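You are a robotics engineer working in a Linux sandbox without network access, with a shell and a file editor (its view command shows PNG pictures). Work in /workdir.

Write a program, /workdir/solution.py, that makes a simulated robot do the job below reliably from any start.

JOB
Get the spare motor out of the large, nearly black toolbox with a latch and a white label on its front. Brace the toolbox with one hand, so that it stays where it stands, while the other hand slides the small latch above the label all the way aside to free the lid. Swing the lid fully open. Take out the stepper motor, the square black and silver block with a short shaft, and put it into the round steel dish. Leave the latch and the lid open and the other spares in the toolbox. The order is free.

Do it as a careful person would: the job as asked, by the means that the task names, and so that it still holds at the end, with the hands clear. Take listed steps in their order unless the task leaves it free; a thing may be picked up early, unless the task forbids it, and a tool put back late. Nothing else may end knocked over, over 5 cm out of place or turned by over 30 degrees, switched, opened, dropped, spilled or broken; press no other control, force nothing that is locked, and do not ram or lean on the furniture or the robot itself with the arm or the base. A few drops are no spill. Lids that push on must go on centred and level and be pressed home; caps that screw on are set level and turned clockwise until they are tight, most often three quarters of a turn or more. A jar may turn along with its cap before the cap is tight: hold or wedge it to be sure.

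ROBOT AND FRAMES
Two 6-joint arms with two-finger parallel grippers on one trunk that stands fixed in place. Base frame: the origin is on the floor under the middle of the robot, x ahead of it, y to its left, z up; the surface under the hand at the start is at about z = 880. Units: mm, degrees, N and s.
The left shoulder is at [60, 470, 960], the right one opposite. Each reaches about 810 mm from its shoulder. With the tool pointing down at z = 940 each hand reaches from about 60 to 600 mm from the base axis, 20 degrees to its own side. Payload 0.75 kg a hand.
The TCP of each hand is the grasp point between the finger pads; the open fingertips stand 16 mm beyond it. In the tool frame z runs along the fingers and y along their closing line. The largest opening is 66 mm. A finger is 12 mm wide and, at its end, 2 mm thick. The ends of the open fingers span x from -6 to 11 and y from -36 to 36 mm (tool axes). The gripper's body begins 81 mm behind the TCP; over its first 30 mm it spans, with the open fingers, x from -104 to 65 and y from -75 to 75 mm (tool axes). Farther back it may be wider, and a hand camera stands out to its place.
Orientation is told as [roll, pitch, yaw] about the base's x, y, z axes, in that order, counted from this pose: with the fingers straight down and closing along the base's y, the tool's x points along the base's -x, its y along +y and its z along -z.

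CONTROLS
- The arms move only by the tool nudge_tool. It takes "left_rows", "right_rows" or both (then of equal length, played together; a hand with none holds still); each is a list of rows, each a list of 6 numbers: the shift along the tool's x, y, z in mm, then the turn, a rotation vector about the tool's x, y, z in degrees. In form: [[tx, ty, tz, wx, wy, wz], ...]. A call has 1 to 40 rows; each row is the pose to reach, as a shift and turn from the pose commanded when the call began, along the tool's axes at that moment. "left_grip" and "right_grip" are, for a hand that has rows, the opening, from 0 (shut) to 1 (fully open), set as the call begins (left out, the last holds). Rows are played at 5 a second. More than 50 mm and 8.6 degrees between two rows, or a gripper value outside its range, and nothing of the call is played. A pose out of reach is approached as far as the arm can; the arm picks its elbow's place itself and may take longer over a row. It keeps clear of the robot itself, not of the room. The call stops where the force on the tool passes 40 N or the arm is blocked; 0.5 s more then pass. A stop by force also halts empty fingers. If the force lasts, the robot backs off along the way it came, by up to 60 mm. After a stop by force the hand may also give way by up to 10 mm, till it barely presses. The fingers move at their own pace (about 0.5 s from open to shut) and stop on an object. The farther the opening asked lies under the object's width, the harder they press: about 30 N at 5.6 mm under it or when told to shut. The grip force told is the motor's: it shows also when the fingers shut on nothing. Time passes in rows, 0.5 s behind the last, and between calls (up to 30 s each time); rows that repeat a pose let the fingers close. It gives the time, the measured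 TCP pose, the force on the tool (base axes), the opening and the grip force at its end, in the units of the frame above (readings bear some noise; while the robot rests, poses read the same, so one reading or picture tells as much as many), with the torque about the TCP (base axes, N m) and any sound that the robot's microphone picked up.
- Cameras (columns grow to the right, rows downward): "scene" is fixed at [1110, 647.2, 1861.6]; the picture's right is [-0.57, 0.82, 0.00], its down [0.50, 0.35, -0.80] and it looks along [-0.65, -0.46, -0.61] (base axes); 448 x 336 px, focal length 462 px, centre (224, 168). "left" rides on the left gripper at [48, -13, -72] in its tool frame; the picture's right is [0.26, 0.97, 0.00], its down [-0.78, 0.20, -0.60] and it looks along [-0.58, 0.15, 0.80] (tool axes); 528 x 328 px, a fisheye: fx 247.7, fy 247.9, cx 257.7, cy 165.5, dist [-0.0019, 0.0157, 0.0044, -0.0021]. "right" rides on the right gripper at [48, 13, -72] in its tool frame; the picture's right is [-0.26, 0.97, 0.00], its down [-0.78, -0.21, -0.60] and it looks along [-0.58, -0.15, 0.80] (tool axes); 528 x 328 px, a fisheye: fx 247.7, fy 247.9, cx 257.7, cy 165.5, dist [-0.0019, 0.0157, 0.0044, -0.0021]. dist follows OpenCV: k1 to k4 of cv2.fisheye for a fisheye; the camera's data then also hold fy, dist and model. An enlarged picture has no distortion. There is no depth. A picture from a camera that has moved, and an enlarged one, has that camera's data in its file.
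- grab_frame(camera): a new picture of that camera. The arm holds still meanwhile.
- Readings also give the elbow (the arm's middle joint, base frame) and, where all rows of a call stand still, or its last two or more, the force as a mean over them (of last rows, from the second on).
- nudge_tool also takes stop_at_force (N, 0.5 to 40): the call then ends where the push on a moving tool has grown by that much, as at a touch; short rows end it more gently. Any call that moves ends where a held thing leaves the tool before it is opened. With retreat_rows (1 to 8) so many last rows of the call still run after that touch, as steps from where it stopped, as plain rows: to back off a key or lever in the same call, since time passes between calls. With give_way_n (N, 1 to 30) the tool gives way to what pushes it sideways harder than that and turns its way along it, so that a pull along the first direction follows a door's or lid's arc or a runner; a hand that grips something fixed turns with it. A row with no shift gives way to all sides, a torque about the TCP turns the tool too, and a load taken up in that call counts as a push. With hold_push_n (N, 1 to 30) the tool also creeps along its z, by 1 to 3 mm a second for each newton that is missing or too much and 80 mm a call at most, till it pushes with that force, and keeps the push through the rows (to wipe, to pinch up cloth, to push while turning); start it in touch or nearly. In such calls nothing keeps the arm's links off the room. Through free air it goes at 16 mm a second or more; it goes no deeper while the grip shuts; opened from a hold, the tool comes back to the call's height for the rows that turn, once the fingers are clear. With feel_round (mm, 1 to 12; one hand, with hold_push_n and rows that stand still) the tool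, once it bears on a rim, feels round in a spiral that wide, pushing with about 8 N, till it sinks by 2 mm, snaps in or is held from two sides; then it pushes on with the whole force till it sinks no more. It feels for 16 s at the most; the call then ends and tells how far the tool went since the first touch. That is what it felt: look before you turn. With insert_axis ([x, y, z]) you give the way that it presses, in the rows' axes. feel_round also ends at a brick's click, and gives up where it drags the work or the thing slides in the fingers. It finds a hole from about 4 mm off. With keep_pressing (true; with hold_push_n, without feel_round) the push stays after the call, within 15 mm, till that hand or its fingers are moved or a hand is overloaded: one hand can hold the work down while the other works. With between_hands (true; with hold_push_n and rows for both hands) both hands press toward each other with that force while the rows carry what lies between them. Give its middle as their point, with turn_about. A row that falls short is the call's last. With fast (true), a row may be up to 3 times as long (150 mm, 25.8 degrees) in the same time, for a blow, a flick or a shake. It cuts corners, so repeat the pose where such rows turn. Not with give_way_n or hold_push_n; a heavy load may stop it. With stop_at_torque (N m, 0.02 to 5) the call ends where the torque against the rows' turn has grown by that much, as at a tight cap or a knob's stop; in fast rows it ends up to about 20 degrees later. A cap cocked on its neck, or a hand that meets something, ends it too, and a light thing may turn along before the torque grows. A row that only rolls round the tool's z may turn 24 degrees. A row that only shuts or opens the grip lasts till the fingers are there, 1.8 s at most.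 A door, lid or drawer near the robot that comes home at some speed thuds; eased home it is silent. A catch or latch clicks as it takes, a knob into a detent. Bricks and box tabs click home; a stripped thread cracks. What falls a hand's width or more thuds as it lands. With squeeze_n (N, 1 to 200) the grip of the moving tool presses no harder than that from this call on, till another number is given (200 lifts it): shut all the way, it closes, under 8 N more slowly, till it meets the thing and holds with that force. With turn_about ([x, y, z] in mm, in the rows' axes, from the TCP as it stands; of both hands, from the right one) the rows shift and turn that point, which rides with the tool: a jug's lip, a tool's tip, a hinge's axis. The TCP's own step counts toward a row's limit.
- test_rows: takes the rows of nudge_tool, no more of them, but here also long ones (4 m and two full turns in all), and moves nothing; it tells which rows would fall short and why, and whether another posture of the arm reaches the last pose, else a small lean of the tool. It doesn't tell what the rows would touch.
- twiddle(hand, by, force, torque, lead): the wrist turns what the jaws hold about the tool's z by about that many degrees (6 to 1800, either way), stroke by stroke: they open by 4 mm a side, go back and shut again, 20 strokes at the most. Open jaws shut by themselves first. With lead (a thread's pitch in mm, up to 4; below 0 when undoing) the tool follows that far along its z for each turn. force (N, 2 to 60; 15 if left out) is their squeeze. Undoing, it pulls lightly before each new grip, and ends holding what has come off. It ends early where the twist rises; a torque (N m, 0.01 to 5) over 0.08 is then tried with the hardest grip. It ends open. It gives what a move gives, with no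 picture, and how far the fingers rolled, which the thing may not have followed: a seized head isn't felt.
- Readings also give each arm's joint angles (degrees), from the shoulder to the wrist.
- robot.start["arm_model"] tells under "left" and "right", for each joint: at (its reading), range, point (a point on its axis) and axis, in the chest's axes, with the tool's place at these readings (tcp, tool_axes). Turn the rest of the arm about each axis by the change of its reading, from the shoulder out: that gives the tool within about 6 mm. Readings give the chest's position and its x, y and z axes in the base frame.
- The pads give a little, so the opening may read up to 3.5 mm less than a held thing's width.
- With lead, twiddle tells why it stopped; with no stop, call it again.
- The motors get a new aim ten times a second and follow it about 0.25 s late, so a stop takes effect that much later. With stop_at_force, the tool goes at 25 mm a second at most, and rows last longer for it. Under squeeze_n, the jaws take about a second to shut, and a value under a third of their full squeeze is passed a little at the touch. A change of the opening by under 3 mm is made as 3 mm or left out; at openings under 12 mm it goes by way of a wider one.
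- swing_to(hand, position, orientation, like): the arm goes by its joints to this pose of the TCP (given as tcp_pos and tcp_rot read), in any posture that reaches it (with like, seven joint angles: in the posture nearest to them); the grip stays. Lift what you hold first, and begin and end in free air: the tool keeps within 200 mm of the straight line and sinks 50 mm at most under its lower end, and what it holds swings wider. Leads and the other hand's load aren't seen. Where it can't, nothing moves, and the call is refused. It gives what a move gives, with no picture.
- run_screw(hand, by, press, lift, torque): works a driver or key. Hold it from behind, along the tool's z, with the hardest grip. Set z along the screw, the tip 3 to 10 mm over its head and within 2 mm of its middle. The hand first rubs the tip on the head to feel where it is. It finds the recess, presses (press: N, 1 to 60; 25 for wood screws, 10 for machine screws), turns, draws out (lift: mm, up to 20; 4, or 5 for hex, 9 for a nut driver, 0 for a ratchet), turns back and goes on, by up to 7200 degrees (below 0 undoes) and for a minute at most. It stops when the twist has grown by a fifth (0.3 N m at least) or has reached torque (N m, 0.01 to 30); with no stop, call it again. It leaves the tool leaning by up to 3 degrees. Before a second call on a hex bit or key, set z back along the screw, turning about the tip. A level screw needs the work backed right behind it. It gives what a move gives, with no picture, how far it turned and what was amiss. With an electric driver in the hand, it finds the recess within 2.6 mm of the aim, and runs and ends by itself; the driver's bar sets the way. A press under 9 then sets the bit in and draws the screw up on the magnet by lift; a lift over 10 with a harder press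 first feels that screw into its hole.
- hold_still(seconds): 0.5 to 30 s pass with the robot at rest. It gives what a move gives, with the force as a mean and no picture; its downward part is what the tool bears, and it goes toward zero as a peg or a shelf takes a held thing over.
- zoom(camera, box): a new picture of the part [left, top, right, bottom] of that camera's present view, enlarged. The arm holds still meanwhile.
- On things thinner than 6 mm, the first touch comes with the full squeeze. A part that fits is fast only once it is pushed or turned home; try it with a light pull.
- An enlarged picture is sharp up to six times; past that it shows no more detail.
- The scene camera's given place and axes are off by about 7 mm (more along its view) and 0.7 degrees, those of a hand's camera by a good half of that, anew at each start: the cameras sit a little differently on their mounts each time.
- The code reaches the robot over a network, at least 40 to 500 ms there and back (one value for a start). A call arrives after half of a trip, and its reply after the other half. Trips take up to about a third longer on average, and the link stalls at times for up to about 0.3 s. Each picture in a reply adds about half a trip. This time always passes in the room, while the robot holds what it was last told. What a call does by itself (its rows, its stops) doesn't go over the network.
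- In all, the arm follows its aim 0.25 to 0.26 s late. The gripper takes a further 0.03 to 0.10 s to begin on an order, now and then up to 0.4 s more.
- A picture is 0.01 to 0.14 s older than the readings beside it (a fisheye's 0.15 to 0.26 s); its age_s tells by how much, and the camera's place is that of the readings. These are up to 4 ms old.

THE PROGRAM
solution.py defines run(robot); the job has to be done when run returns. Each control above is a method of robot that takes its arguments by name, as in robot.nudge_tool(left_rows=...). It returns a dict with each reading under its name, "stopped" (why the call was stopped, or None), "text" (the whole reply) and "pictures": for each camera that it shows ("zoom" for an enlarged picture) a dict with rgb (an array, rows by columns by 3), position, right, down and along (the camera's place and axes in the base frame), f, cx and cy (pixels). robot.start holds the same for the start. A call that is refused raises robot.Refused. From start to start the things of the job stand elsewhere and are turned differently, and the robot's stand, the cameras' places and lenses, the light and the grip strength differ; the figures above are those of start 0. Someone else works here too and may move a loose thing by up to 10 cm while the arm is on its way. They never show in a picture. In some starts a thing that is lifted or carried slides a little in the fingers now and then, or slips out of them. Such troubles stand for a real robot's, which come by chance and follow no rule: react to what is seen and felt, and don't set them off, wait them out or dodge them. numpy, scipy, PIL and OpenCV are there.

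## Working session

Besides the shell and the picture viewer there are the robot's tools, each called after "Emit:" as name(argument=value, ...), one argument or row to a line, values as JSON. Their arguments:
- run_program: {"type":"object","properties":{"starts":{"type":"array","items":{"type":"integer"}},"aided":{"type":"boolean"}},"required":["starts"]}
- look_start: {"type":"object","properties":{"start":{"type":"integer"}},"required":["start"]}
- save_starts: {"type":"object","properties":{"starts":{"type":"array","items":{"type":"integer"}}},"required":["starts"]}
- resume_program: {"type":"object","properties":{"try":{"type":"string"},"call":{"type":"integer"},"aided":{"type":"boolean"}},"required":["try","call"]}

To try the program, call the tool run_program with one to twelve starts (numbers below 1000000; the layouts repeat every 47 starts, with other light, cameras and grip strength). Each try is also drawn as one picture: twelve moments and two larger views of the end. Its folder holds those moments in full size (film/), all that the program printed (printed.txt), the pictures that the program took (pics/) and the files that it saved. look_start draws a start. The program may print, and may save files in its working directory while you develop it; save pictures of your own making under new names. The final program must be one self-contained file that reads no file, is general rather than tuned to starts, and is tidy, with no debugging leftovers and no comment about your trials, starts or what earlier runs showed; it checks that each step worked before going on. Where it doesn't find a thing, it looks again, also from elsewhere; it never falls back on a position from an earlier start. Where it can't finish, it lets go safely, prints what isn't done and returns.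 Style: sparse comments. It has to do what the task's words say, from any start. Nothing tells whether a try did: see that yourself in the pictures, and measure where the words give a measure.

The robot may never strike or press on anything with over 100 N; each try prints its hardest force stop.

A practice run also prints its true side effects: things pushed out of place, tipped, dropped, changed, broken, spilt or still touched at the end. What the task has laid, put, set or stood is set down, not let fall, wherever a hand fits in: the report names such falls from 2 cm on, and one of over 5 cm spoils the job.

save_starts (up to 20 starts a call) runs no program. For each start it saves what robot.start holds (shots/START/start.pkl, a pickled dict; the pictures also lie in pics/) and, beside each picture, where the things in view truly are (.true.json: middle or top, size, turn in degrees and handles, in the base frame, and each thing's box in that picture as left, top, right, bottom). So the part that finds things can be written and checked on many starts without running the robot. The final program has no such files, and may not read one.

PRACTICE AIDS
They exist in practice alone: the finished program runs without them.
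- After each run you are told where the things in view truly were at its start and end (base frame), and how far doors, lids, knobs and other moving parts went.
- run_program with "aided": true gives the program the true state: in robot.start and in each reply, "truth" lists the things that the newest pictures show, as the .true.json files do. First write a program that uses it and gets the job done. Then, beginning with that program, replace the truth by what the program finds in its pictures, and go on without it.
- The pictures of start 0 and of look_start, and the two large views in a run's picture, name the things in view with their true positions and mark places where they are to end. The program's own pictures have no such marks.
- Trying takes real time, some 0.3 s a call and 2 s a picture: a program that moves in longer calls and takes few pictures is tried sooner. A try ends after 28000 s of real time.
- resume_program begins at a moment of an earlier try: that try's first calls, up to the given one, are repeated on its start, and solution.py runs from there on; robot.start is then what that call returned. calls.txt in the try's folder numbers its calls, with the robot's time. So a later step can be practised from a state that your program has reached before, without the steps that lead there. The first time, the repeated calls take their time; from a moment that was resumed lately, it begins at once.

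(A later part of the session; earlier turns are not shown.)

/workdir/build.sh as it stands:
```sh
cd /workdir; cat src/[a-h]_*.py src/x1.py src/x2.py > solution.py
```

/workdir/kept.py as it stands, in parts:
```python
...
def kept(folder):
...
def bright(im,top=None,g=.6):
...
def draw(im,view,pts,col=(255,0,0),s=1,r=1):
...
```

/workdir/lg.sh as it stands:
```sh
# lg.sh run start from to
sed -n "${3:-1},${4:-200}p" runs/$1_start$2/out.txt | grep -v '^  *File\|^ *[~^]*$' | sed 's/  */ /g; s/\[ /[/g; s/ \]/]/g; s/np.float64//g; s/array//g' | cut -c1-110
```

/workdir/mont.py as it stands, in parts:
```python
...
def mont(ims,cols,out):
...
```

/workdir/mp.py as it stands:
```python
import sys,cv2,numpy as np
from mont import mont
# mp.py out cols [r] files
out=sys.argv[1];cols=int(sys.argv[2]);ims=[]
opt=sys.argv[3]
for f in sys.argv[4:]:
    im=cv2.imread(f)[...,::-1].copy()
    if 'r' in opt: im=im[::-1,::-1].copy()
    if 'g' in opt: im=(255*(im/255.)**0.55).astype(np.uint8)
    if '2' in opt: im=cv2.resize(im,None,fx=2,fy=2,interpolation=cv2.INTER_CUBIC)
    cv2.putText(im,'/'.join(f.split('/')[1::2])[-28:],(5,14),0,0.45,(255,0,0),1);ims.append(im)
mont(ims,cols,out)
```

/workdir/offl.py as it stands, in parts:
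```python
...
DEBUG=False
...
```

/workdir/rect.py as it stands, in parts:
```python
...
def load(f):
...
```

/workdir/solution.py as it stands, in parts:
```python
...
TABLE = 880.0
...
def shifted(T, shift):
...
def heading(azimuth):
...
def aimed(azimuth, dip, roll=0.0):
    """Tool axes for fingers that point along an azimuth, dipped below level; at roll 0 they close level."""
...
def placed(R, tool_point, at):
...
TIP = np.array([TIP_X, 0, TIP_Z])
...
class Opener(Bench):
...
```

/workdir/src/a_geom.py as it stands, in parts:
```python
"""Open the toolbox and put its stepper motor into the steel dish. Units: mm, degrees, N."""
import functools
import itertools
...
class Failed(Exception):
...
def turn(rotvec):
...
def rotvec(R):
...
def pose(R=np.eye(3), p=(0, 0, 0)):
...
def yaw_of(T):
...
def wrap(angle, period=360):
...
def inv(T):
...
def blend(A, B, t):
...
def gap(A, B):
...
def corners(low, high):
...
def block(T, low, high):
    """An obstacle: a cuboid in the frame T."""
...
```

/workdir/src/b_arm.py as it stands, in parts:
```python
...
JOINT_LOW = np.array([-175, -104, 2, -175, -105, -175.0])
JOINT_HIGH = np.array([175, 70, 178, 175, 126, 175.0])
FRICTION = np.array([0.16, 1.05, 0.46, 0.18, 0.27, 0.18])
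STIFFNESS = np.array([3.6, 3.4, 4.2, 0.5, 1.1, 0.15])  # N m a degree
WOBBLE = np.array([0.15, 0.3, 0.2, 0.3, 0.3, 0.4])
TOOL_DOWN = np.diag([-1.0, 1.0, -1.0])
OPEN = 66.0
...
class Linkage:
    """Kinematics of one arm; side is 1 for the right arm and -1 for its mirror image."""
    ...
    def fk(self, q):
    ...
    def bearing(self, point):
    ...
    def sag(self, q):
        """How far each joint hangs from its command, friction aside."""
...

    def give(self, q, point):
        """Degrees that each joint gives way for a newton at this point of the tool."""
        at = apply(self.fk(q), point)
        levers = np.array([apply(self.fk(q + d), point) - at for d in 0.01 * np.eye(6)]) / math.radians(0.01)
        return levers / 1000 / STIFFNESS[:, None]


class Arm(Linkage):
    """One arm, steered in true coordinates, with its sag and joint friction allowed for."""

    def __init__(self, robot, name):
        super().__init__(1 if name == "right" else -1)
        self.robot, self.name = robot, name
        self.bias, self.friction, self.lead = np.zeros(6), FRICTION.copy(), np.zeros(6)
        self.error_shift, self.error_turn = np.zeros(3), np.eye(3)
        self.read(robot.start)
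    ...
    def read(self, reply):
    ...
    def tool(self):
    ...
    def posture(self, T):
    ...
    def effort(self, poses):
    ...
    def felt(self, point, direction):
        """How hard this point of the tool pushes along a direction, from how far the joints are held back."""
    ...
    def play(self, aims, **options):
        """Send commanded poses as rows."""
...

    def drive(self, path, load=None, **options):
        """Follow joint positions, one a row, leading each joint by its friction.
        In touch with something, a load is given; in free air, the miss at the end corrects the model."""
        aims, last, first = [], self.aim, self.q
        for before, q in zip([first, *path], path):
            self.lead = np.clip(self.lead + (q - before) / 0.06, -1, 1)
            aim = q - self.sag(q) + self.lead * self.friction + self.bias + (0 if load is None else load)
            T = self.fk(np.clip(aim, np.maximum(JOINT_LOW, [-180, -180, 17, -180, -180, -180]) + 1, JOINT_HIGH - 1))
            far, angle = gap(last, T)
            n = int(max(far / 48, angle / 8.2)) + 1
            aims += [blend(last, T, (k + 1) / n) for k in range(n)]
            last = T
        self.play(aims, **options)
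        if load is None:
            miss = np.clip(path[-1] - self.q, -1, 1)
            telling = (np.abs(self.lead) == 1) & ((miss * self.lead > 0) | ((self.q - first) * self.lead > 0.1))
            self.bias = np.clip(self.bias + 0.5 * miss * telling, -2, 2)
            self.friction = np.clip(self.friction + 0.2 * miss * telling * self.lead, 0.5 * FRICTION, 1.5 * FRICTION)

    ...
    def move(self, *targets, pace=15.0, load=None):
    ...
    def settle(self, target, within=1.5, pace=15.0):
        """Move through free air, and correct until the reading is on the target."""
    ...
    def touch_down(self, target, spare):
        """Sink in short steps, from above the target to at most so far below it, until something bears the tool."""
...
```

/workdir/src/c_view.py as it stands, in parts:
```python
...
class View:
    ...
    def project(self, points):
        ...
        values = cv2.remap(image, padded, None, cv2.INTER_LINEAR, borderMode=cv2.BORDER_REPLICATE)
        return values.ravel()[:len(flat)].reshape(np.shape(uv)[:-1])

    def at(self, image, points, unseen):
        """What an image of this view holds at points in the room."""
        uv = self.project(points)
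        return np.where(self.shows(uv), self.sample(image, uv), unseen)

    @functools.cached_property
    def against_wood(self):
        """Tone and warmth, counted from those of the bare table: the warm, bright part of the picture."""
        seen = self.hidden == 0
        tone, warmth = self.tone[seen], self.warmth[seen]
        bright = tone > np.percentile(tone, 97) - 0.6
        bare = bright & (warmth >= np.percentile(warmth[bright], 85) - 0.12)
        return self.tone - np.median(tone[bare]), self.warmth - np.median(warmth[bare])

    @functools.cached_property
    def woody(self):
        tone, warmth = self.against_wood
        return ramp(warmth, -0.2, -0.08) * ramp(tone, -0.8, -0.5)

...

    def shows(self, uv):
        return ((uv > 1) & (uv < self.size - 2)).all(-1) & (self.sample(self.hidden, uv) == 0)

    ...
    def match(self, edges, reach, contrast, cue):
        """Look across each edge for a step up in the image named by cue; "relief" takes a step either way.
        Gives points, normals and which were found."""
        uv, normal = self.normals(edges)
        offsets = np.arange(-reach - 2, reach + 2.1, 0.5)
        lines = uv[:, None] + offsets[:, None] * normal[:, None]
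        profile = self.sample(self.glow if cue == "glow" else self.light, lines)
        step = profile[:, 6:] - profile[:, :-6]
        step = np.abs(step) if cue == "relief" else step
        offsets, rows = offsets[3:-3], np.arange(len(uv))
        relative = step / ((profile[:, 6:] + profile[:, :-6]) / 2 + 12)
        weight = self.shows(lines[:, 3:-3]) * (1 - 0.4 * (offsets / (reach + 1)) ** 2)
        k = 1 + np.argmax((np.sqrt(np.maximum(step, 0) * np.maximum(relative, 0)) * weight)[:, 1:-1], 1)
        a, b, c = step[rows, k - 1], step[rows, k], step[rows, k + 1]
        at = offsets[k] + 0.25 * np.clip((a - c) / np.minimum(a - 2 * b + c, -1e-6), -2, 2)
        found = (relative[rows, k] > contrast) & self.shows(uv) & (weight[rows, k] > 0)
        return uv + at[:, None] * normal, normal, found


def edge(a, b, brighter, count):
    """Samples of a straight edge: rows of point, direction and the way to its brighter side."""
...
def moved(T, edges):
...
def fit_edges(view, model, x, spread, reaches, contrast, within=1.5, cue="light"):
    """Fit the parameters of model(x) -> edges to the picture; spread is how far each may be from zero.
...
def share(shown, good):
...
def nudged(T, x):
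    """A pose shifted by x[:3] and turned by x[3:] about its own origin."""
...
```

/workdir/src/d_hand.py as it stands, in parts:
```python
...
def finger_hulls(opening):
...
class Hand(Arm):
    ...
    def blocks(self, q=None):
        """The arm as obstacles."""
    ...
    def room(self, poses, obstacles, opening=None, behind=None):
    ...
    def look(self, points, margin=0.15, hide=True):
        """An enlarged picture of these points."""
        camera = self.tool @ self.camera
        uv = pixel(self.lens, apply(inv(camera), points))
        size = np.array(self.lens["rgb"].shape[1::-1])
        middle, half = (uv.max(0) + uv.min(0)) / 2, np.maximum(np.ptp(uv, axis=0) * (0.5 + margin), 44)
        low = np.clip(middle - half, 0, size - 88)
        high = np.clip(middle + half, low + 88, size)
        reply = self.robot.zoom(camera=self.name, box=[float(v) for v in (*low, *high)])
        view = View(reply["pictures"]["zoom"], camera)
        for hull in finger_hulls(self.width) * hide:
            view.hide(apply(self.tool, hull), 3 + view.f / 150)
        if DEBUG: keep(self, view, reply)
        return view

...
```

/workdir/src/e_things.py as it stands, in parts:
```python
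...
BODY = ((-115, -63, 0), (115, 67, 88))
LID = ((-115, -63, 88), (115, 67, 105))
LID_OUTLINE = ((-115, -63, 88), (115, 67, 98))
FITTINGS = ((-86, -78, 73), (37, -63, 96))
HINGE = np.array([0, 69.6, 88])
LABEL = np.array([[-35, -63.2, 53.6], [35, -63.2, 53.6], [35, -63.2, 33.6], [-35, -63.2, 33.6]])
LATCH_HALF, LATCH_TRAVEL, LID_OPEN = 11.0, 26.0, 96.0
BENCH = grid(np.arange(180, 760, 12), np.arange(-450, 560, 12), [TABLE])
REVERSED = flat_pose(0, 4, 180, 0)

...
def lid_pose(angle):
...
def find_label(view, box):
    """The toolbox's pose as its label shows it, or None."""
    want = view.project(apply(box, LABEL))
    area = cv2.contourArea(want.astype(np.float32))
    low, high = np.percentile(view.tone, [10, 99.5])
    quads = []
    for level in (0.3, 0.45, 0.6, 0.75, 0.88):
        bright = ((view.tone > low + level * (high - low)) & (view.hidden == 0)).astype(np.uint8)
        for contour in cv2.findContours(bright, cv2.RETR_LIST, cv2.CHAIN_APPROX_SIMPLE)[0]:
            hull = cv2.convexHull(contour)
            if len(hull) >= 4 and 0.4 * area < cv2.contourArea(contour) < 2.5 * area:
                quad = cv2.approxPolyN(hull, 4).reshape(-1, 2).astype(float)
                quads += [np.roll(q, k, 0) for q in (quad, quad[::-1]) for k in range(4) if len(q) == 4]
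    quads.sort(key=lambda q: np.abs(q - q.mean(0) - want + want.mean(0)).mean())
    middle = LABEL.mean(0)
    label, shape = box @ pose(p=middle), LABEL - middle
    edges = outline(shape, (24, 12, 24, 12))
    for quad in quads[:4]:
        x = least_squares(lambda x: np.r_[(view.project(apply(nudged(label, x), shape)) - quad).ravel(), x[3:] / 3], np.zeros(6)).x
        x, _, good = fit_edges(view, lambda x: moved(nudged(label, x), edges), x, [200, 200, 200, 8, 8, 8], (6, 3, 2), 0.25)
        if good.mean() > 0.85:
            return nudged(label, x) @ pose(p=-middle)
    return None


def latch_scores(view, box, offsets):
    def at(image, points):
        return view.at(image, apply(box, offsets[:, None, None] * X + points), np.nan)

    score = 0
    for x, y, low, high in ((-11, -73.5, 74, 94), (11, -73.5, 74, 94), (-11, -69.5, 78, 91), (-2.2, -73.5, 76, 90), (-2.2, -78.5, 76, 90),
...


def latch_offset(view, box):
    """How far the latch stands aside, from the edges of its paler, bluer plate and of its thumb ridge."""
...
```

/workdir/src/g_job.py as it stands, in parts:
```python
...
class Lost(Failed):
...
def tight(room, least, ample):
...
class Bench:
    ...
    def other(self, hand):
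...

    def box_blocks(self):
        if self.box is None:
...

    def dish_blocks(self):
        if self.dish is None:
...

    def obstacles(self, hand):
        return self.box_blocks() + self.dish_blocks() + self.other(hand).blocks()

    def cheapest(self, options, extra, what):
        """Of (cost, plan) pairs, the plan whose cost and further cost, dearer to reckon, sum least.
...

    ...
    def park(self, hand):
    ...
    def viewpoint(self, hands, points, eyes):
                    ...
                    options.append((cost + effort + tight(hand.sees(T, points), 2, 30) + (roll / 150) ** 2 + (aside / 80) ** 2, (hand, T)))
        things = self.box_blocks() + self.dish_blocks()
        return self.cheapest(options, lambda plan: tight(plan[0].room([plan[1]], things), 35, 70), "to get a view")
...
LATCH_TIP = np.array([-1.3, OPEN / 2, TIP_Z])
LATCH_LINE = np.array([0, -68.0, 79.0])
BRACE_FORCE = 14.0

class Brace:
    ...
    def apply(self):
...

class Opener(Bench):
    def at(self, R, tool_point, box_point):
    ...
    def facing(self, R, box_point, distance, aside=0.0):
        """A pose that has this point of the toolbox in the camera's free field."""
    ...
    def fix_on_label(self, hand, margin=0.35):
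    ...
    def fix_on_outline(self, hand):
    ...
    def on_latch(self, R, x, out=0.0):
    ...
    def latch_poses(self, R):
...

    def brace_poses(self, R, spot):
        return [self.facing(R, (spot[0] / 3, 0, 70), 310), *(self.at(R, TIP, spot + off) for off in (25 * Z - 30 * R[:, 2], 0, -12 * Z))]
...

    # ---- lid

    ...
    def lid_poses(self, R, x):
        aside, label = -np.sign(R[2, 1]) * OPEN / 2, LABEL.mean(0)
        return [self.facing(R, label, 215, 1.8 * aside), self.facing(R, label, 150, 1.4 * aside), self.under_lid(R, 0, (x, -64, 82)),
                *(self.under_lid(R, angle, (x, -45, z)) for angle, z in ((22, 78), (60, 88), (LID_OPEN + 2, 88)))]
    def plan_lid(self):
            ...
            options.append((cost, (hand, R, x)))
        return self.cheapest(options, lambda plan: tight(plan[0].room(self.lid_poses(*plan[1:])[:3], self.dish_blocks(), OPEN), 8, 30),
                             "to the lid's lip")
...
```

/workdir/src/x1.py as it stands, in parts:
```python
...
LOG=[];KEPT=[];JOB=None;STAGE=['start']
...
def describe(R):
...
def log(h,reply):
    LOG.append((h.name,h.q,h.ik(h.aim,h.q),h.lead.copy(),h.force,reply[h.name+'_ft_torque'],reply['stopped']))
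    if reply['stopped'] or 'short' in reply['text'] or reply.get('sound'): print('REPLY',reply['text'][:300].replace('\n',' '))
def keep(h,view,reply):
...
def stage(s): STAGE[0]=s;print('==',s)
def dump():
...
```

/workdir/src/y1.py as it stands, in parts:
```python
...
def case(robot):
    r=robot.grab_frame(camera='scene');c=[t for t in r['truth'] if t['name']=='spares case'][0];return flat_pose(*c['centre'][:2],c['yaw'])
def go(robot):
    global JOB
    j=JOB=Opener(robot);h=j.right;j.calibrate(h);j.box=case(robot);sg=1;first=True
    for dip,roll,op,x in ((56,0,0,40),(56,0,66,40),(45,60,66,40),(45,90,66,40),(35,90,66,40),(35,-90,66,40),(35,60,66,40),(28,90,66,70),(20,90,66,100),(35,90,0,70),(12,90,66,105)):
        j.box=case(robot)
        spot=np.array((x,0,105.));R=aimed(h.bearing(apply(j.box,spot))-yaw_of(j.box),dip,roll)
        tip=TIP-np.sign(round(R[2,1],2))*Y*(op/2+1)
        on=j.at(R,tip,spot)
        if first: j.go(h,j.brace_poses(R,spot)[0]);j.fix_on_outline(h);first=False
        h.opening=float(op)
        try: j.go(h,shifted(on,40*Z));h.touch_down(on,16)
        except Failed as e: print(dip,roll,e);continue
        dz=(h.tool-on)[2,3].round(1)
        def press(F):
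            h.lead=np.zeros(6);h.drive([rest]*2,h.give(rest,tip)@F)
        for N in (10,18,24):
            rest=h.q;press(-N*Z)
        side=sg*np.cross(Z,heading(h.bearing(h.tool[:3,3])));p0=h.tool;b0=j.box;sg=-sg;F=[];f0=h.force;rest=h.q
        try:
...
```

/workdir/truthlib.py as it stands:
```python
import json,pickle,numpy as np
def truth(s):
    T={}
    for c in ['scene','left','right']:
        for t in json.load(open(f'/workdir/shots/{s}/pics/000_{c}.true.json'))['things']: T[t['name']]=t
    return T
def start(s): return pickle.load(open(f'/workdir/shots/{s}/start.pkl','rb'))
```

```bash
cd /workdir && cat > t7.py <<'E'
exec(open('kept.py').read())
np.set_printoptions(suppress=True,precision=2,linewidth=170)
def jac(L,q):
    T=L.fk(q);J=[]
    for d in 0.01*np.eye(6):
        U=L.fk(q+d);J.append(np.r_[(U[:3,3]-T[:3,3])/1000,np.radians(rotvec(U[:3,:3]@T[:3,:3].T))]/math.radians(.01))
    return np.array(J)
for f in ['019_start12','018_start12','015_start42','015_start21']:
  for name in ('right','left'):
    L=Linkage(1 if name=='right' else -1);A=[];B=[];Ms=[]
    for n,q,qa,lead,F,M,st in pickle.load(open('runs/%s/log.pkl'%f,'rb')):
        if n!=name or st or qa is None or q[4]<25: continue
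        P=np.linalg.pinv(jac(L,q)[:,:3]);A.append(np.c_[-P*(wrap(qa-q)+L.sag(q)),P]);B.append(F);Ms.append(M)
    if len(A)<20: continue
    A=np.concatenate(A);B=np.concatenate(B);lam=np.diag([.3]*6+[1]*6)
    x=np.linalg.lstsq(np.r_[A,lam],np.r_[B,lam@np.r_[STIFFNESS,np.zeros(6)]],rcond=None)[0]
    print(f[:3],f[9:],name[0],x[:6],x[6:9],np.std((A@x-B).reshape(-1,3),axis=0),np.std(B.reshape(-1,3),axis=0),np.std(Ms,axis=0))
L=Linkage(1)
for n,q,qa,lead,F,M,st in pickle.load(open('runs/020_start12/log.pkl','rb'))[4:22]:
    print(q[:3].round(2),q[4].round(2),(wrap(qa-q)+L.sag(q))[[0,1,2,4]],F,M)
E
python3 t7.py
```

```text
019 12 r [2.2  3.34 7.26 4.13 1.4  0.15] [ 0.61  1.6  -0.04] [2.18 2.93 3.83] [ 4.96  6.45 11.24] [0.33 0.26 0.03]
018 12 r [2.46 3.3  5.99 2.37 3.33 0.15] [ 0.32  3.2  -1.26] [3.7  5.94 8.25] [ 6.51  9.91 11.72] [0.3  0.22 0.04]
015 42 r [2.33 3.34 5.19 3.48 1.59 0.15] [ 0.47  2.39 -0.85] [3.13 3.84 4.39] [5.91 6.98 9.58] [0.33 0.25 0.04]
015 42 l [2.62 1.99 6.79 5.32 3.26 0.15] [-0.72  2.34  0.01] [4.32 2.81 2.49] [11.94  9.6   4.03] [0.08 0.24 0.33]
015 21 r [2.57 3.47 7.16 2.72 2.13 0.15] [ 0.36  4.   -1.18] [2.68 3.62 5.82] [ 7.32  7.96 11.85] [0.33 0.3  0.05]
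015 21 l [4.09 2.45 8.66 3.2  4.24 0.15] [-1.11  2.01  3.19] [5.65 3.76 2.54] [18.02 11.54  3.61] [0.12 0.19 0.28]
[54.59  5.68 98.62] 41.17 [-0.1   1.49  0.33 -0.12] [1.  1.5 6.6] [-0.3, 0.32, 0.01]
[54.6   5.87 99.22] 40.29 [-0.11  1.49  0.27  0.03] [1.7 1.3 7. ] [-0.28, 0.28, -0.03]
[54.55  6.19 99.4 ] 39.79 [-0.07  1.38  0.62 -0.2 ] [2.6 1.5 6.4] [-0.28, 0.29, -0.03]
[54.61  6.13 99.85] 38.7 [-0.12  1.63  0.7   0.17] [ 3.2  5.3 14.3] [-0.37, 0.29, -0.01]
[ 54.62   5.98 100.25] 37.95 [-0.13  2.    0.81  0.19] [ 4.7  4.2 15.9] [-0.31, 0.33, 0.01]
[ 54.65   5.93 100.31] 37.94 [-0.3   1.81  0.97  1.19] [4.9 7.1 9.9] [0.42, -0.14, 0.01]
[ 54.65   5.83 100.33] 38.33 [-0.27  3.05  1.8   1.68] [ 8.8 12.8 19.2] [0.43, -0.42, 0.02]
[ 54.65   5.82 100.25] 38.71 [-0.27  3.83  2.47  2.35] [10.5 17.1 28.7] [0.35, -0.37, -0.04]
[ 54.55   5.66 100.38] 38.94 [0.39 3.97 2.27 2.47] [12.7 13.2 29.2] [0.34, -0.55, 0.09]
[ 54.52   5.64 100.4 ] 38.91 [0.92 5.15 1.86 2.24] [ 3.7 -4.3 27.2] [0.44, -0.66, 0.09]
[ 54.53   5.66 100.35] 39.04 [1.19 5.14 1.91 2.1 ] [ 3.9 -6.  27.9] [0.34, -0.73, 0.01]
[ 54.5    5.66 100.35] 39.03 [1.5  5.14 1.91 2.11] [ 9.1 -4.3 31.1] [0.06, -0.54, 0.07]
[ 54.46   5.68 100.27] 39.24 [1.81 5.12 1.99 1.89] [  5.5 -11.3  28. ] [0.22, -0.77, 0.05]
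[ 54.49   5.73 100.16] 39.46 [2.07 5.07 2.39 1.67] [ 6.5 -9.1 31.4] [0.22, -0.73, -0.05]
[ 54.62   5.57 100.22] 39.52 [2.22 5.23 2.81 1.6 ] [-3.2 -2.1 -1.4] [0.31, -0.16, -0.04]
[ 54.54   5.63 100.22] 39.46 [-0.11  1.39  0.44 -0.13] [-1.  -1.1  0.6] [0.01, 0.17, 0.0]
[54.41  3.24 94.64] 46.22 [-0.04 -0.09 -0.53  0.9 ] [ 0.   1.3 -9. ] [0.25, -0.22, 0.02]
[54.95  3.98 94.16] 47.44 [ 0.17  1.64 -0.03  0.22] [ -8.2 -12.5  -5. ] [0.22, -0.05, -0.03]
```

```bash
cd /workdir && python3 - <<'E'
s=open('src/y1.py').read()
s=s[:s.index('def go(robot)')]+'''def go(robot):
    global JOB
    j=JOB=Opener(robot);j.box=case(robot);D=[]
    for h,p in ((j.right,(560,-330,TABLE)),(j.right,(430,-330,TABLE))):
      h.opening=0.;p=np.array(p);out=heading(h.bearing(p));side=np.cross(Z,out)
      for dip,way,Ns,st in ((43,out,(0,8,16,22),7),(72,side,(0,7,14),14)):
        if dip==43 and p[0]<500: continue
        on=placed(aimed(h.bearing(p),dip),TIP,p)
        j.go(h,shifted(on,50*Z));h.touch_down(on,25);on=h.tool
        for N in Ns:
          try:
            for sg,k in [(1,k) for k in(1,2,3)]+[(-1,k) for k in (2,1,0,-1,-2,-3)]+[(1,k) for k in(-2,-1,0)]:
                q0=h.q;h.move(shifted(on,k*st*way+(N==0)*12*Z),pace=5,load=h.give(h.q,TIP)@(-N*Z))
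                D.append((p[0],dip,N,sg,k,q0)+LOG[-1][1:])
          except Stopped as e: print('stop',dip,N)
        h.drive([h.q]*2,0);h.move(shifted(h.tool,50*Z))
    import pickle;pickle.dump(D,open('D.pkl','wb'))
'''
open('src/y1.py','w').write(s)
E
sed -i 's/STIFFNESS = np.array(\[3.6, 3.4, 4.2, 0.5, 1.1, 0.15\])/STIFFNESS = np.array([2.6, 3.4, 6.0, 0.6, 1.3, 0.15])/' src/b_arm.py
cat src/[a-h]_*.py src/x1.py src/y1.py | sed "s/if DEBUG: print('   \(touch\|bear\).*/pass/; s/reply\['text'\]\[:300\]/reply['text'][-200:]/" > solution.py
```

```text
(no output)
```

Emit:
run_program(
  starts=[12],
  aided=true,
)

```text
start 12: the program ran to its end; ended at 192 s after 117 calls; force stops 3, the hardest at 40 N; side effects: none; picture: runs/021_start12/film.png
truly, at the start (base frame, mm): spares case middle [351.0, -22.0, 924.0], turned -87.0 degrees; spares case latch middle [280.0, -26.0, 965.0], slid to 0.0 (shut 0.0, open 26.0); spares case lid middle [353.0, -22.0, 977.0], turned to -0.0 degrees (shut 0.0, open 96.0); steel parts dish middle [356.0, 328.0, 901.0], turned 97.0 degrees; frame corner middle [534.0, 300.0, 889.0], turned -90.0 degrees; glass wash jar middle [590.0, 470.0, 925.0], turned -90.0 degrees; wire brush middle [590.0, 690.0, 900.0], turned -87.0 degrees
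truly, at the end (base frame, mm): spares case middle [351.0, -22.0, 924.0], turned -87.0 degrees; spares case latch middle [280.0, -26.0, 965.0], slid to 0.0 (shut 0.0, open 26.0); spares case lid middle [353.0, -22.0, 977.0], turned to -0.0 degrees (shut 0.0, open 96.0); steel parts dish middle [356.0, 328.0, 901.0], turned 97.0 degrees; frame corner middle [534.0, 300.0, 889.0], turned -90.0 degrees; glass wash jar middle [590.0, 470.0, 925.0], turned -90.0 degrees; round rubber mat middle [810.0, -446.0, 882.0], turned -90.0 degrees; printer door middle [793.0, -471.0, 1053.0], turned to 57.1 degrees (shut 0.0, open 100.0); black fan duct middle [766.0, -547.0, 902.0], turned -99.0 degrees; nozzle box lid middle [828.0, -426.0, 894.0], turned -103.0 degrees; braided cable middle [834.0, -217.0, 931.0]; power bank middle [832.0, -202.0, 904.0], turned -90.0 degrees; wire brush middle [590.0, 690.0, 900.0], turned -87.0 degrees; blue test cube middle [772.0, -52.0, 890.0], turned -90.0 degrees
truly, parts that move: spares case latch slides from 0 (shut) to 26 (open) mm: 0 at the start, 0 to 0 on the way, 0 at the end; spares case lid turns from 0 (shut) to 96 (open) degrees: -0 at the start, -0 to -0 on the way, -0 at the end; printer door turns from 0 (shut) to 100 (open) degrees: 57.1 at the start, 57.1 to 57.1 on the way, 57.1 at the end; printer menu dial turns from 0 (shut) to 240 (open) degrees: 0 at the start, 0 to 0 on the way, 0 at the end; left belt tension knob turns from 0 (shut) to 180 (open) degrees: 180 at the start, 180 to 180 on the way, 180 at the end
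ok
```

```bash
cd /workdir && cat runs/021_start12/out.txt | cut -c1-120; cat > t8.py <<'E'
exec(open('t7.py').read().split('for f in')[0])
D=pickle.load(open('runs/021_start12/D.pkl','rb'));L=Linkage(1)
for key in sorted({d[:4] for d in D}):
    R=[d for d in D if d[:4]==key and (d[4],d[3]) in ((2,1),(3,1),(-2,-1),(-3,-1))]
    if not R: continue
    off=np.mean([wrap(d[7]-d[6])+L.sag(d[6]) for d in R],0);mv=np.mean([d[6]-d[5] for d in R],0)
    tau=np.mean([-jac(L,d[6])[:,:3]@d[9] for d in R],0);F=np.mean([turn(-d[6][0]*Z)@d[9] for d in R],0)
    print('%d %d %d %+d'%key,'off',off[:5],'mv',mv[:5].round(1),'F',F.round(1),'tau',tau[:5].round(1))
E
python3 t8.py | sed 's/  */ /g; s/\[ /[/g; s/ \]/]/g'
```

```text
REPLY ]] stops so far: 1, the hardest at 40 N stopped in row 2 (right hand): the force on the tool passed its limit at 4
stop 43 16
REPLY ]] stops so far: 2, the hardest at 40 N stopped in row 2 (right hand): the force on the tool passed its limit at 4
stop 43 22
REPLY ]] stops so far: 3, the hardest at 40 N stopped in row 9 (right hand): the force on the tool passed its limit at 4
stop 72 14
430 72 0 -1 off [-0.26 2. -0.19 0.28 0.21] mv [-2.5 0.2 -0. 1.3 0.] F [-9.3 0.8 0.4] tau [-0.4 -0.3 -3.1 -0.1 -1.7]
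430 72 0 +1 off [0.36 1.83 -0.16 0.02 0.21] mv [2.4 0.2 -0.1 -1.1 0.1] F [-11.4 -1.7 -1.4] tau [0.7 -1.2 -4.4 0.2 -2.3]
430 72 7 -1 off [-2.49 2.69 0.52 -1.71 -0.27] mv [-2.5 0.2 -0.2 1.1 0.1] F [-11.8 17.1 15.2] tau [-6.9 5.3 0.5 -2.2 -1.5]
430 72 7 +1 off [2.24 2.99 0.25 1.66 -0.72] mv [2.2 0.2 -0.3 -1.3 0.1] F [-18. -14.8 15.6] tau [6. 5. -1.6 1.9 -2.7]
430 72 14 +1 off [3.61 3.54 0.95 3.05 0.07] mv [2.5 0.2 -0.4 -1.4 0.8] F [-7.6 -25.8 19.1] tau [10.2 7. 3.2 3.3 -0.6]
560 43 0 -1 off [0.05 -0.25 0.8 1.82 -0.47] mv [0. -1.1 1.7 -1. -0.6] F [15.7 0.3 -4.3] tau [-0.2 -1.4 3.5 0. 1.4]
560 43 0 +1 off [0.1 1.82 -0.32 1.51 0.25] mv [-0. 1.3 -1.7 3.9 0.5] F [-14.1 0.1 1.2] tau [-0. -0. -4. -0. -1.7]
560 43 8 -1 off [0.16 0.64 1.06 4.96 0.2] mv [-0. -1.1 1.7 1.6 -0.6] F [17.1 -0.1 0.2] tau [0.1 1.1 5.9 0. 2.3]
560 43 8 +1 off [-0.2 3.43 -0.18 8.46 -0.2] mv [0. 1.1 -1.7 1.7 0.5] F [-26.4 0.3 16.2] tau [-0.1 6.9 -2.6 -0. -1.2]
560 72 0 -1 off [-0.07 1.58 0.24 -0.02 -0.09] mv [-1.8 0.3 -0.4 0.8 0.3] F [-9.6 1.4 -1.] tau [-0.8 -1. -3.2 -0.2 -1.9]
560 72 0 +1 off [0.28 1.2 -0.06 -0.29 0.26] mv [1.8 0. -0.1 -0.8 0.1] F [0.3 0.1 -1.2] tau [-0. -0.6 -0.3 -0. -0.]
560 72 7 -1 off [-2.54 3.3 0.09 -1.88 -0.13] mv [-1.4 0.2 -0.3 1.1 0.2] F [-15.1 14. 12.3] tau [-7.4 5.5 -0.5 -2.2 -2.2]
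560 72 7 +1 off [1.4 2.6 0.56 0.63 -0.55] mv [1.5 0.1 -0.1 -1. 0.] F [-11.2 -5.6 9.1] tau [3. 4. -0.4 0.9 -1.6]
560 72 14 -1 off [-3.75 4.35 0.61 -2.51 -0.25] mv [-0.5 0.2 -0.3 1.2 0.3] F [-18.6 20. 18.6] tau [-10.6 8.5 0.5 -3.1 -2.6]
560 72 14 +1 off [3.65 3.83 0.81 2.31 -0.3] mv [1.1 0.1 -0.2 -0.7 0.4] F [-14.3 -19.1 17.7] tau [10. 8.3 1.6 3. -1.8]
```

```bash
cd /workdir && sed -i 's/STIFFNESS = np.array(\[2.6, 3.4, 6.0, 0.6, 1.3, 0.15\])/STIFFNESS = np.array([2.8, 3.8, 6.5, 0.9, 1.8, 0.15])/' src/b_arm.py && sh build.sh && cat > t9.py <<'E'
exec(open('offl.py').read().split("if __name__")[0])
import collections
C=collections.defaultdict(list)
for s in range(47):
    for n,t in truth(s).items():
        if 'centre' in t: C[n].append((t['centre'],t.get('size'),s))
for n,l in C.items():
    c=np.array([a for a,_,_ in l])
    if c[:,0].min()<800 and not n.startswith('spares'): print(n,len(l),c.min(0).astype(int),c.max(0).astype(int),l[0][1])
print(truth(43).get('printer door'))
print([(s,c[:2]) for c,_,s in C['printer door']][:12])
E
python3 t9.py | sed 's/  */ /g; s/\.0//g'; python3 mp.py v/a.png 2 "" shots/43/pics/000_scene.png shots/43/pics/000_right.png; sh lg.sh 015 15 | tail -12
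```

```text
steel parts dish 47 [288 52 901] [517 413 901] [150, 146, 42]
glass wash jar 41 [540 420 925] [590 670 925] [78, 78, 90]
frame corner 37 [440 207 889] [654 400 889] [120, 78, 19]
wire brush 25 [540 640 900] [590 740 900] [266, 30, 40]
empty spool 10 [655 485 903] [655 535 903] [150, 150, 46]
frame corner screw 10 [435 229 902] [552 422 902] None
printed pulley 1 [ 645 -512 885] [ 645 -512 885] [32, 32, 11]
None
[]
 offset 26.5
== latched
plan to the lid's lip 0.2
== lid
lid left (82, 20, 90) -60
 anchor left [2.3 2.5 -6.1] [1.7 0.7 0.3] 13 4
Traceback (most recent call last):
<run_path>.Lost: the label is not where it was
```

View /workdir/v/a.png

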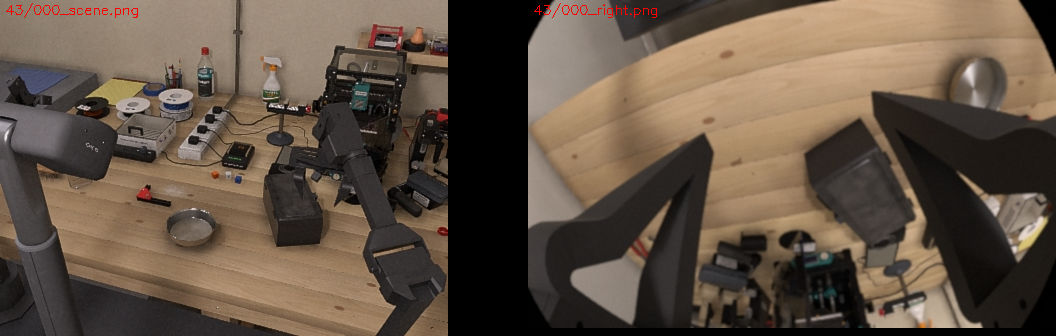

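```bash
cd /workdir && cat > t4.py <<'E'
exec(open('kept.py').read())
K=kept('runs/015_start15');k=K[-1];a=bright(k['view'].rgb);draw(a,k['view'],apply(k['box'],LABEL),r=2);a[k['view'].hidden>0]//=2
K=kept('runs/015_start43');print([(k['stage'],k['hand'],'printer door' in k['T']) for k in K])
print([k['T']['printer door'] for k in K if 'printer door' in k['T']][:1])
ims=[a]+[bright(k['view'].rgb) for k in K if 'printer door' in k['T']][:1]
mont(ims,2,'v/a.png')
E
python3 t4.py; ls runs/015_start43/ runs/015_start43/film; tail -5 runs/015_start43/out.txt; grep -n "^latch\|^lid\|^==" runs/015_start43/out.txt
```

```text
[('start', 'right', False), ('start', 'left', False), ('survey', 'right', False), ('survey', 'left', False), ('survey', 'right', False), ('survey', 'left', False), ('survey', 'right', False), ('survey', 'left', False), ('latch', 'right', True), ('latch', 'left', True), ('latch', 'right', True)]
[{'name': 'printer door', 'centre': [743.0, -421.0, 1053.0], 'handles': [[657.0, -380.0, 1040.0]], 'moves': 'turns', 'axis': [0.0, 0.0, 1.0], 'pivot': [844.0, -483.0, 880.0], 'now': 57.1, 'shut_open': [0.0, 100.0]}]
runs/015_start43/:
calls.txt
film
film.png
kept.pkl
log.pkl
out.txt
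pics
printed.txt
solution.py

runs/015_start43/film:
00_0s.png
01_0s.png
02_6s.png
03_6s.png
04_14s.png
05_14s.png
06_20s.png
07_20s.png
08_25s.png
09_25s.png
10_30s.png
11_30s.png
    self.drive(self.line(targets, pace), load)
               ~~~~~~~~~^^^^^^^^^^^^^^^
  File "solution.py", line 297, in line
    raise Failed(f"the {self.name} hand cannot reach")
<run_path>.Failed: the left hand cannot reach
3:== survey
12:== latch
13:latch right (57, 37, 0) brace (-99, 20, 0) [-102   51  105]
```

View /workdir/v/a.png

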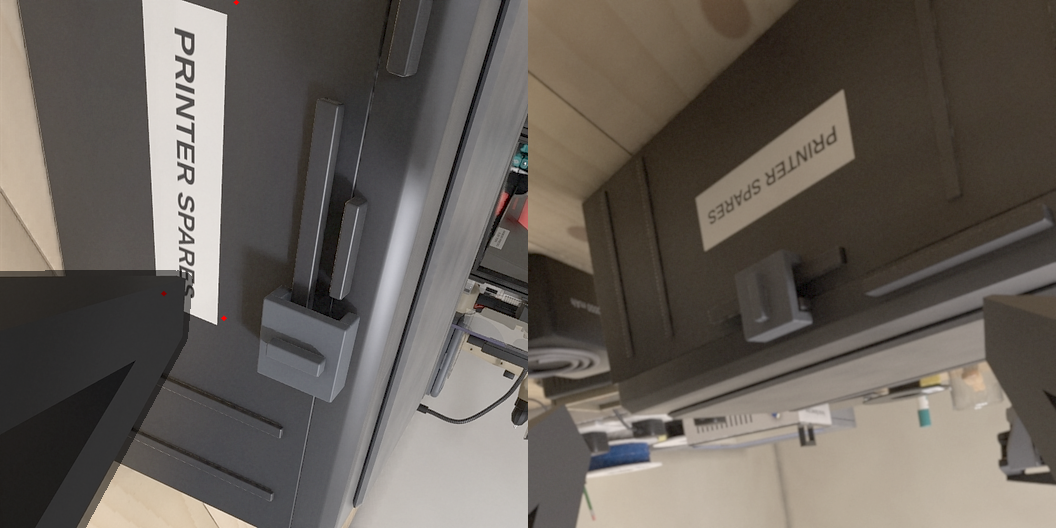

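```bash
cd /workdir && cp -r src src_bak1 && python3 - <<'E'
def sub(f,a,b,n=1):
    s=open(f).read();assert a in s,(f,a);open(f,'w').write(s.replace(a,b) if n==0 else s.replace(a,b,n))
def between(f,a,b,new):
    s=open(f).read();i=s.index(a);k=s.index(b,i) if b else len(s);open(f,'w').write(s[:i]+new+s[k:])
f='src/b_arm.py'
between(f,'    def give(self','class Arm','''    def levers(self, q, point):
        """Metres that this point of the tool moves for a radian of each joint."""
        at = apply(self.fk(q), point)
        return np.array([apply(self.fk(q + d), point) - at for d in 0.01 * np.eye(6)]) / math.radians(0.01) / 1000

    def give(self, q, point):
        """Degrees that each joint gives way for a newton at this point of the tool."""
        return self.levers(q, point) / STIFFNESS[:, None]

    def drag(self, q, direction):
        """The push that friction adds to the force reading while the tool moves this way."""
        levers = self.levers(q, np.zeros(3))[:3]
        return np.linalg.solve(levers, READ_FRICTION * np.sign(np.linalg.solve(levers.T, direction)))


''')
sub(f,"WOBBLE =","READ_FRICTION = np.array([0.55, 0.7, 3.8])  # N m\nWOBBLE =")
between(f,'    def drive(self','        if load is None:','''    def send(self, path):
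        """Command these joint positions, one a row where a row can take it."""
        aims, last = [], self.aim
        for q in path:
            T = self.fk(np.clip(q, np.maximum(JOINT_LOW, [-180, -180, 17, -180, -180, -180]) + 1, JOINT_HIGH - 1))
            far, angle = gap(last, T)
            n = int(max(far / 48, angle / 8.2)) + 1
            aims += [blend(last, T, (k + 1) / n) for k in range(n)]
            last = T
        self.play(aims)

    def hold(self, q, load=0):
        self.lead = np.zeros(6)
        self.send([q - self.sag(q) + self.bias + load] * 2)

    def drive(self, path, load=None):
        """Follow joint positions, leading each joint by its friction.
        In touch with something, a load is given; in free air, the miss at the end corrects the model."""
        led, first = [], self.q
        for before, q in zip([first, *path], path):
            self.lead = np.clip(self.lead + (q - before) / 0.06, -1, 1)
            led.append(q - self.sag(q) + self.lead * self.friction + self.bias + (0 if load is None else load))
        self.send(led)
''')
f='src/c_view.py'
sub(f,'''    def shows(self, uv):''','''    @functools.cached_property
    def silver(self):
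        """Brightness, with what is greyer than wood toned up."""
        return self.light * np.exp(-2.5 * np.clip(self.against_wood[1], -0.25, 0.05))

    def shows(self, uv):''')
sub(f,'self.glow if cue == "glow" else self.light','self.light if cue == "relief" else getattr(self, cue)')
f='src/d_hand.py'
sub(f,'''        for hull in finger_hulls(self.width) * hide:''','''        for hull in (finger_hulls(self.width) + [self.cargo] * bool(len(self.cargo))) * hide:''')
f='src/e_things.py'
between(f,'    for quad in quads[:4]:','def latch_scores','''    starts = [least_squares(lambda x: np.r_[(view.project(apply(nudged(label, x), shape)) - quad).ravel(), x[3:] / 3], np.zeros(6)).x
              for quad in quads[:4]]
    for x, reaches in [(x, (6, 3, 2)) for x in starts] + [(np.zeros(6), (24, 12, 6, 3, 2))]:
        x, shown, good = fit_edges(view, lambda x: moved(nudged(label, x), edges), x, [200, 200, 200, 8, 8, 8], reaches, 0.25)
        if good.sum() > 0.88 * shown.sum() and min(side.sum() for side in np.split(good, (24, 36, 60))) >= 3:
            return nudged(label, x) @ pose(p=-middle)
    return None


''')
sub(f,"FITTINGS =","""WALLS = (((-115, -63, 0), (-112, 67, 88)), ((112, -63, 0), (115, 67, 88)), ((-115, -63, 0), (115, -60, 88)),
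         ((-115, 64, 0), (115, 67, 88)), ((-7, -63, 0), (-3, 67, 66)))
FLOOR = 3.0
FITTINGS =""")
sub(f,"REVERSED =","PRINTER = block(pose(), (630, -900, TABLE), (1100, -190, 1260))  # with the sweep of its door\nREVERSED =")
f='src/g_job.py'
between(f,'    def box_blocks','    def dish_blocks','''    def box_blocks(self, hollow=False):
        if self.box is None:
            return []
        return [*(block(self.box, *part) for part in (*(WALLS if hollow else [BODY]), FITTINGS)), block(self.box @ lid_pose(self.lid), *LID)]

''')
between(f,'    def obstacles','    def cheapest','''    def around(self):
        return [PRINTER, *self.dish_blocks()]

    def obstacles(self, hand):
        return self.box_blocks() + self.around() + self.other(hand).blocks()

''')
sub(f,"things = self.box_blocks() + self.dish_blocks()","things = self.box_blocks() + self.around()")
between(f,'BRACE_FORCE =','class Opener','''BRACE_FORCE = 21.0
BRACE_STANCES = [(dip, 0) for dip in (56, 64, 72)] + list(itertools.product((12, 20, 29, 37, 46), (-90, 90)))
OVERLOAD = 33.0


def lowest_tip(R):
    """The opening and the point of the tool to press with: both tips together, or the back of the lower one.
    The fingers' narrow sides are slippery."""
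    if abs(R[2, 1]) < 0.1:
        return 0.0, TIP
    return OPEN, TIP - np.sign(R[2, 1]) * (OPEN / 2 + 1) * Y


class Brace:
    """A hand that presses on the lid and meets a push from the side."""

    def __init__(self, hand, tip):
        self.hand, self.tip, self.rest = hand, tip, hand.q
        self.press, self.counter = 0.0, np.zeros(3)

    def apply(self):
        while True:
            try:
                self.hand.hold(self.rest, self.hand.give(self.rest, self.tip) @ (self.counter - self.press * Z))
                if np.linalg.norm(self.hand.force) < OVERLOAD or self.press < 10:
                    return
            except Stopped:
                if self.press < 10:
                    raise
            self.press -= 3

    def bear_down(self):
        self.press = 8.0
        self.apply()
        self.rest = self.hand.q
        for _ in range(3):
            if np.linalg.norm(self.hand.force) < OVERLOAD - 6:
                self.press += (BRACE_FORCE - 8) / 3
                self.apply()
        if DEBUG: print('   bear', round(self.press), self.hand.force, self.drift().round(1))
        self.rest = self.hand.q

    def drift(self):
        return apply(self.hand.fk(self.hand.q), self.tip) - apply(self.hand.fk(self.rest), self.tip)

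    def meet(self, push, direction):
        counter = -direction * np.clip(0.55 * push + 0.7 * max(0.0, self.drift() @ direction - 0.7), 0, 12) * (push > 0)
        if np.linalg.norm(counter - self.counter) > 1.0:
            self.counter = counter
            self.apply()


''')
between(f,'    def brace_poses','    # ---- lid','''    def brace_poses(self, stance, spot):
        R = aimed(*stance)
        on_lid = [self.at(R, lowest_tip(R)[1], spot + off) for off in (30 * Z - 30 * R[:, 2], 0, -12 * Z)]
        return [self.facing(aimed(stance[0], max(stance[1], 30)), (spot[0] / 3, 0, 70), 310), *on_lid]

    def brace_options(self, hand):
        options = []
        for x, y in itertools.product((-102, -75, -50, -25, 0, 25, 50, 75, 102), (-42, -20, 0, 25, 51)):
            spot = np.array([x, y, LID[1][2]])
            straight = hand.bearing(apply(self.box, spot)) - yaw_of(self.box)
            overhang = max(0.0, 290 - apply(self.box, spot)[0])
            for aside, (dip, roll) in itertools.product((-32, -16, 0, 16, 32), BRACE_STANCES):
                stance = (straight + aside, dip, roll)
                cost = (x / 120) ** 2 + ((y + 70) / 45) ** 2 + (aside / 45) ** 2 + ((dip - 62) / 30) ** 2 + (overhang / 15) ** 2
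                options.append((cost + hand.effort(self.brace_poses(stance, spot)), (stance, spot)))
        return [option for option in options if option[0] < math.inf]

    def plan_latch(self):
        braces = {hand: self.brace_options(hand) for hand in self.hands}
        options, along = [], self.box[:3, 0]
        for hand, azimuth, dip in itertools.product(self.hands, range(22, 87, 7), (12, 18, 25, 31, 37, 44)):
            R = aimed(azimuth, dip)
            cost = hand.effort(self.latch_poses(R)) + ((azimuth - 76) / 25) ** 2 + ((dip - 37) / 14) ** 2
            if cost < math.inf:
                reading = np.linalg.norm(hand.drag(hand.posture(self.on_latch(R, 15)), along) + 10 * along)
                cost += (max(0.0, reading - 27) / 4) ** 2 + min((cost for cost, _ in braces[self.other(hand)]), default=math.inf)
                options.append((cost, (hand, R)))
        hand, R = self.cheapest(options, lambda plan: tight(plan[0].room(self.latch_poses(plan[1]), self.around(), OPEN), 6, 35),
                                "to the latch")
        brace = self.other(hand)
        busy = self.around() + [b for T in self.latch_poses(R) for b in hand.blocks(hand.posture(T))]

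        def crowding(plan):
            poses, opening = self.brace_poses(*plan), lowest_tip(aimed(*plan[0]))[0]
            return (tight(brace.room(poses[:3], busy, opening), 18, 45)
                    + tight(brace.room(poses[2:3], self.box_blocks(), opening, behind=60), 5, 18))

        return hand, R, brace, *self.cheapest(braces[brace], crowding, "to brace the toolbox")

    def push_latch(self, hand, R, brace, offset):
        """Push in short steps, harder as needed, until the latch is at its end; the bracing hand pushes back."""
        along, start = self.box[:3, 0], offset - LATCH_HALF
        hand.move(self.on_latch(R, start - 19, 14))
        hand.settle(self.on_latch(R, start - 17, 1.5), 2.0, 6)
        for back in (13, 9, 5):
            hand.move(self.on_latch(R, start - back, 0.5), pace=5)
        idle = hand.felt(LATCH_TIP, along)
        softness = 1000 * np.radians(hand.give(hand.q, LATCH_TIP) @ along) @ hand.levers(hand.q, LATCH_TIP) @ along
        step = np.clip(1.8 * softness, 1.1, 2.2)
        place, push, sliding, stuck = apply(inv(self.box) @ hand.tool, LATCH_TIP), 0.0, [], 0
        if DEBUG: print('  latch start', place.round(1), round(idle, 1), round(softness, 2))
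        for _ in range(70):
            hand.move(self.on_latch(R, place[0] + step), pace=20, load=hand.give(hand.q, LATCH_TIP) @ along * (push + 0.3))
            before, place = place, apply(inv(self.box) @ hand.tool, LATCH_TIP)
            push = max(0.1, hand.felt(LATCH_TIP, along) - idle)
            brace.meet(push, along)
            if DEBUG: print('   latch', place.round(1), round(push, 1), hand.force.round(), 'brace', round(brace.drift() @ along, 1), round(-brace.counter @ along, 1), round(brace.press), round(np.linalg.norm(brace.hand.force)))
            stuck = stuck + 1 if place[0] - before[0] < 0.4 * step else 0
            if not stuck and place[0] > start + 5:
                sliding.append(push)
            beyond = place[0] - brace.drift() @ along - (LATCH_TRAVEL - LATCH_HALF)
            home = beyond > -2.5 and stuck and push > np.median(sliding or [0]) + (2.5 if stuck == 1 else 1.2)
            if home or beyond > 6 or push > 24 or np.linalg.norm(hand.force) > OVERLOAD + 4:
                break
        for left in (0.6, 0.25):
            hand.move(self.on_latch(R, place[0] - 1), pace=20, load=hand.give(hand.q, LATCH_TIP) @ along * push * left)
            brace.meet(push * left * (left > 0.5), along)
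        hand.move(self.on_latch(R, place[0] - 9, 1), self.on_latch(R, place[0] - 14, 25), pace=6)

    def slide_latch(self):
        hand, R, helper, stance, spot = self.plan_latch()
        if DEBUG: stage('latch'); print('latch', hand.name, describe(R), 'brace', np.round(stance), spot)
        far, close = self.latch_poses(R)[:2]
        lookout, above, on_lid, _ = self.brace_poses(stance, spot)
        self.go(helper, lookout)
        self.go(hand, far)
        self.fix_on_label(hand, 0.6)
        self.fix_on_outline(helper)
        hand.move(close)
        self.fix_on_label(hand)
        helper.opening, tip = lowest_tip(aimed(*stance))
        self.go(helper, above, 25)
        try:
            if not helper.touch_down(on_lid, 20):
                raise Lost("the bracing hand did not meet the lid")
            brace = Brace(helper, tip)
            brace.bear_down()
            for pushes_left in (3, 2, 1, 0):
                offset = latch_offset(self.fix_on_label(hand), self.box)
                if DEBUG: print('  offset', offset); stage('latched')
                if offset > LATCH_TRAVEL - 1.3 or not pushes_left:
                    break
                with contextlib.suppress(Stopped):
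                    self.push_latch(hand, R, brace, offset)
                brace.meet(0.0, X)
                hand.move(close)
        finally:
            helper.hold(helper.q)
            helper.move(shifted(helper.tool, 15 * Z), above, pace=10)
            hand.move(far)
        helper.opening = OPEN
        self.park(helper)
        if offset < LATCH_TRAVEL - 2.5:
            raise Failed("the latch is not all the way aside")

''')
sub(f,"self.lid_poses(*plan[1:])[:3], self.dish_blocks(), OPEN)","self.lid_poses(*plan[1:])[:3], self.around(), OPEN)")
sub(f,"self.facing(R, label, 215, 1.8 * aside), self.facing(R, label, 150, 1.4 * aside)","self.facing(R, label, 235, 1.6 * aside), self.facing(R, label, 180, 1.2 * aside)")
sub('src/a_geom.py','import functools','import contextlib\nimport functools')
E
cat > src/f_motor.py <<'E'


# ---------------------------------------------------------------- the motor (origin in its face, z along its shaft)

MOTOR = ((-17.5, -17.5, -36), (17.5, 17.5, 0))
MOTOR_HULL = np.r_[corners(*MOTOR), [[0, 0, 22]]]
MOTOR_MIDDLE = np.array([0, 0, -18.0])


def face_edges(count):
    return np.concatenate([moved(pose(turn(a * Z)), edge((17.3, -15, 0), (17.3, 15, 0), -X, count)) for a in (0, 90, 180, 270)])


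def search_face(view, places):
    """The likeliest poses of the motor's silver face at these places, best first."""
    shine, edges, found = np.log(view.silver + 12), face_edges(5), []
    for yaw in range(0, 90, 9):
        R = turn(yaw * Z)
        inside, outside = (view.at(shine, places[:, None] + (edges[:, 0] + d * edges[:, 2]) @ R.T, np.nan) for d in (3, -3))
        sides = np.nan_to_num(np.clip(inside - outside, -0.3, 0.6), nan=0.1).reshape(-1, 4, 5).mean(2)
        score = sides.mean(1) + sides.min(1)
        found += [(score[k], pose(R, places[k])) for k in np.argsort(-score)[:4]]
    best = []
    for _, face in sorted(found, key=lambda item: -item[0]):
        if all(gap(face, other)[0] > 12 for other in best):
            best.append(face)
    return best[:4]


def fit_face(view, face):
    edges, scale = face_edges(16), view.scale(face[:3, 3])
    x, shown, good = fit_edges(view, lambda x: moved(nudged(face, x), edges), np.zeros(6), [12, 12, 12, 1.0, 1.0, 8],
                               scale * np.array([4, 2.5, 1.2, 0.8]), 0.15, max(1.5, 0.5 * scale), "silver")
    return share(shown, good), nudged(face, x)


def find_motor(view, floors):
    """The motor standing at one of these places. Gives the share of its face's outline that fits, and its pose."""
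    return max((fit_face(view, face) for face in search_face(view, floors + 36 * Z)), key=lambda fit: fit[0])
E
sh build.sh; python3 offl.py 2>&1 | cut -c1-90
```

```text
Traceback (most recent call last):
  File "/workdir/offl.py", line 14, in <module>
    h,Rl,b,Rb,sp=j.plan_latch();o+='%s%s e%.1f|%s%s e%.1f'%(h.name[0],describe(Rl)[:2],h.e
                                                                                          
  File "<string>", line 1315, in describe
TypeError: tuple indices must be integers or slices, not tuple
```

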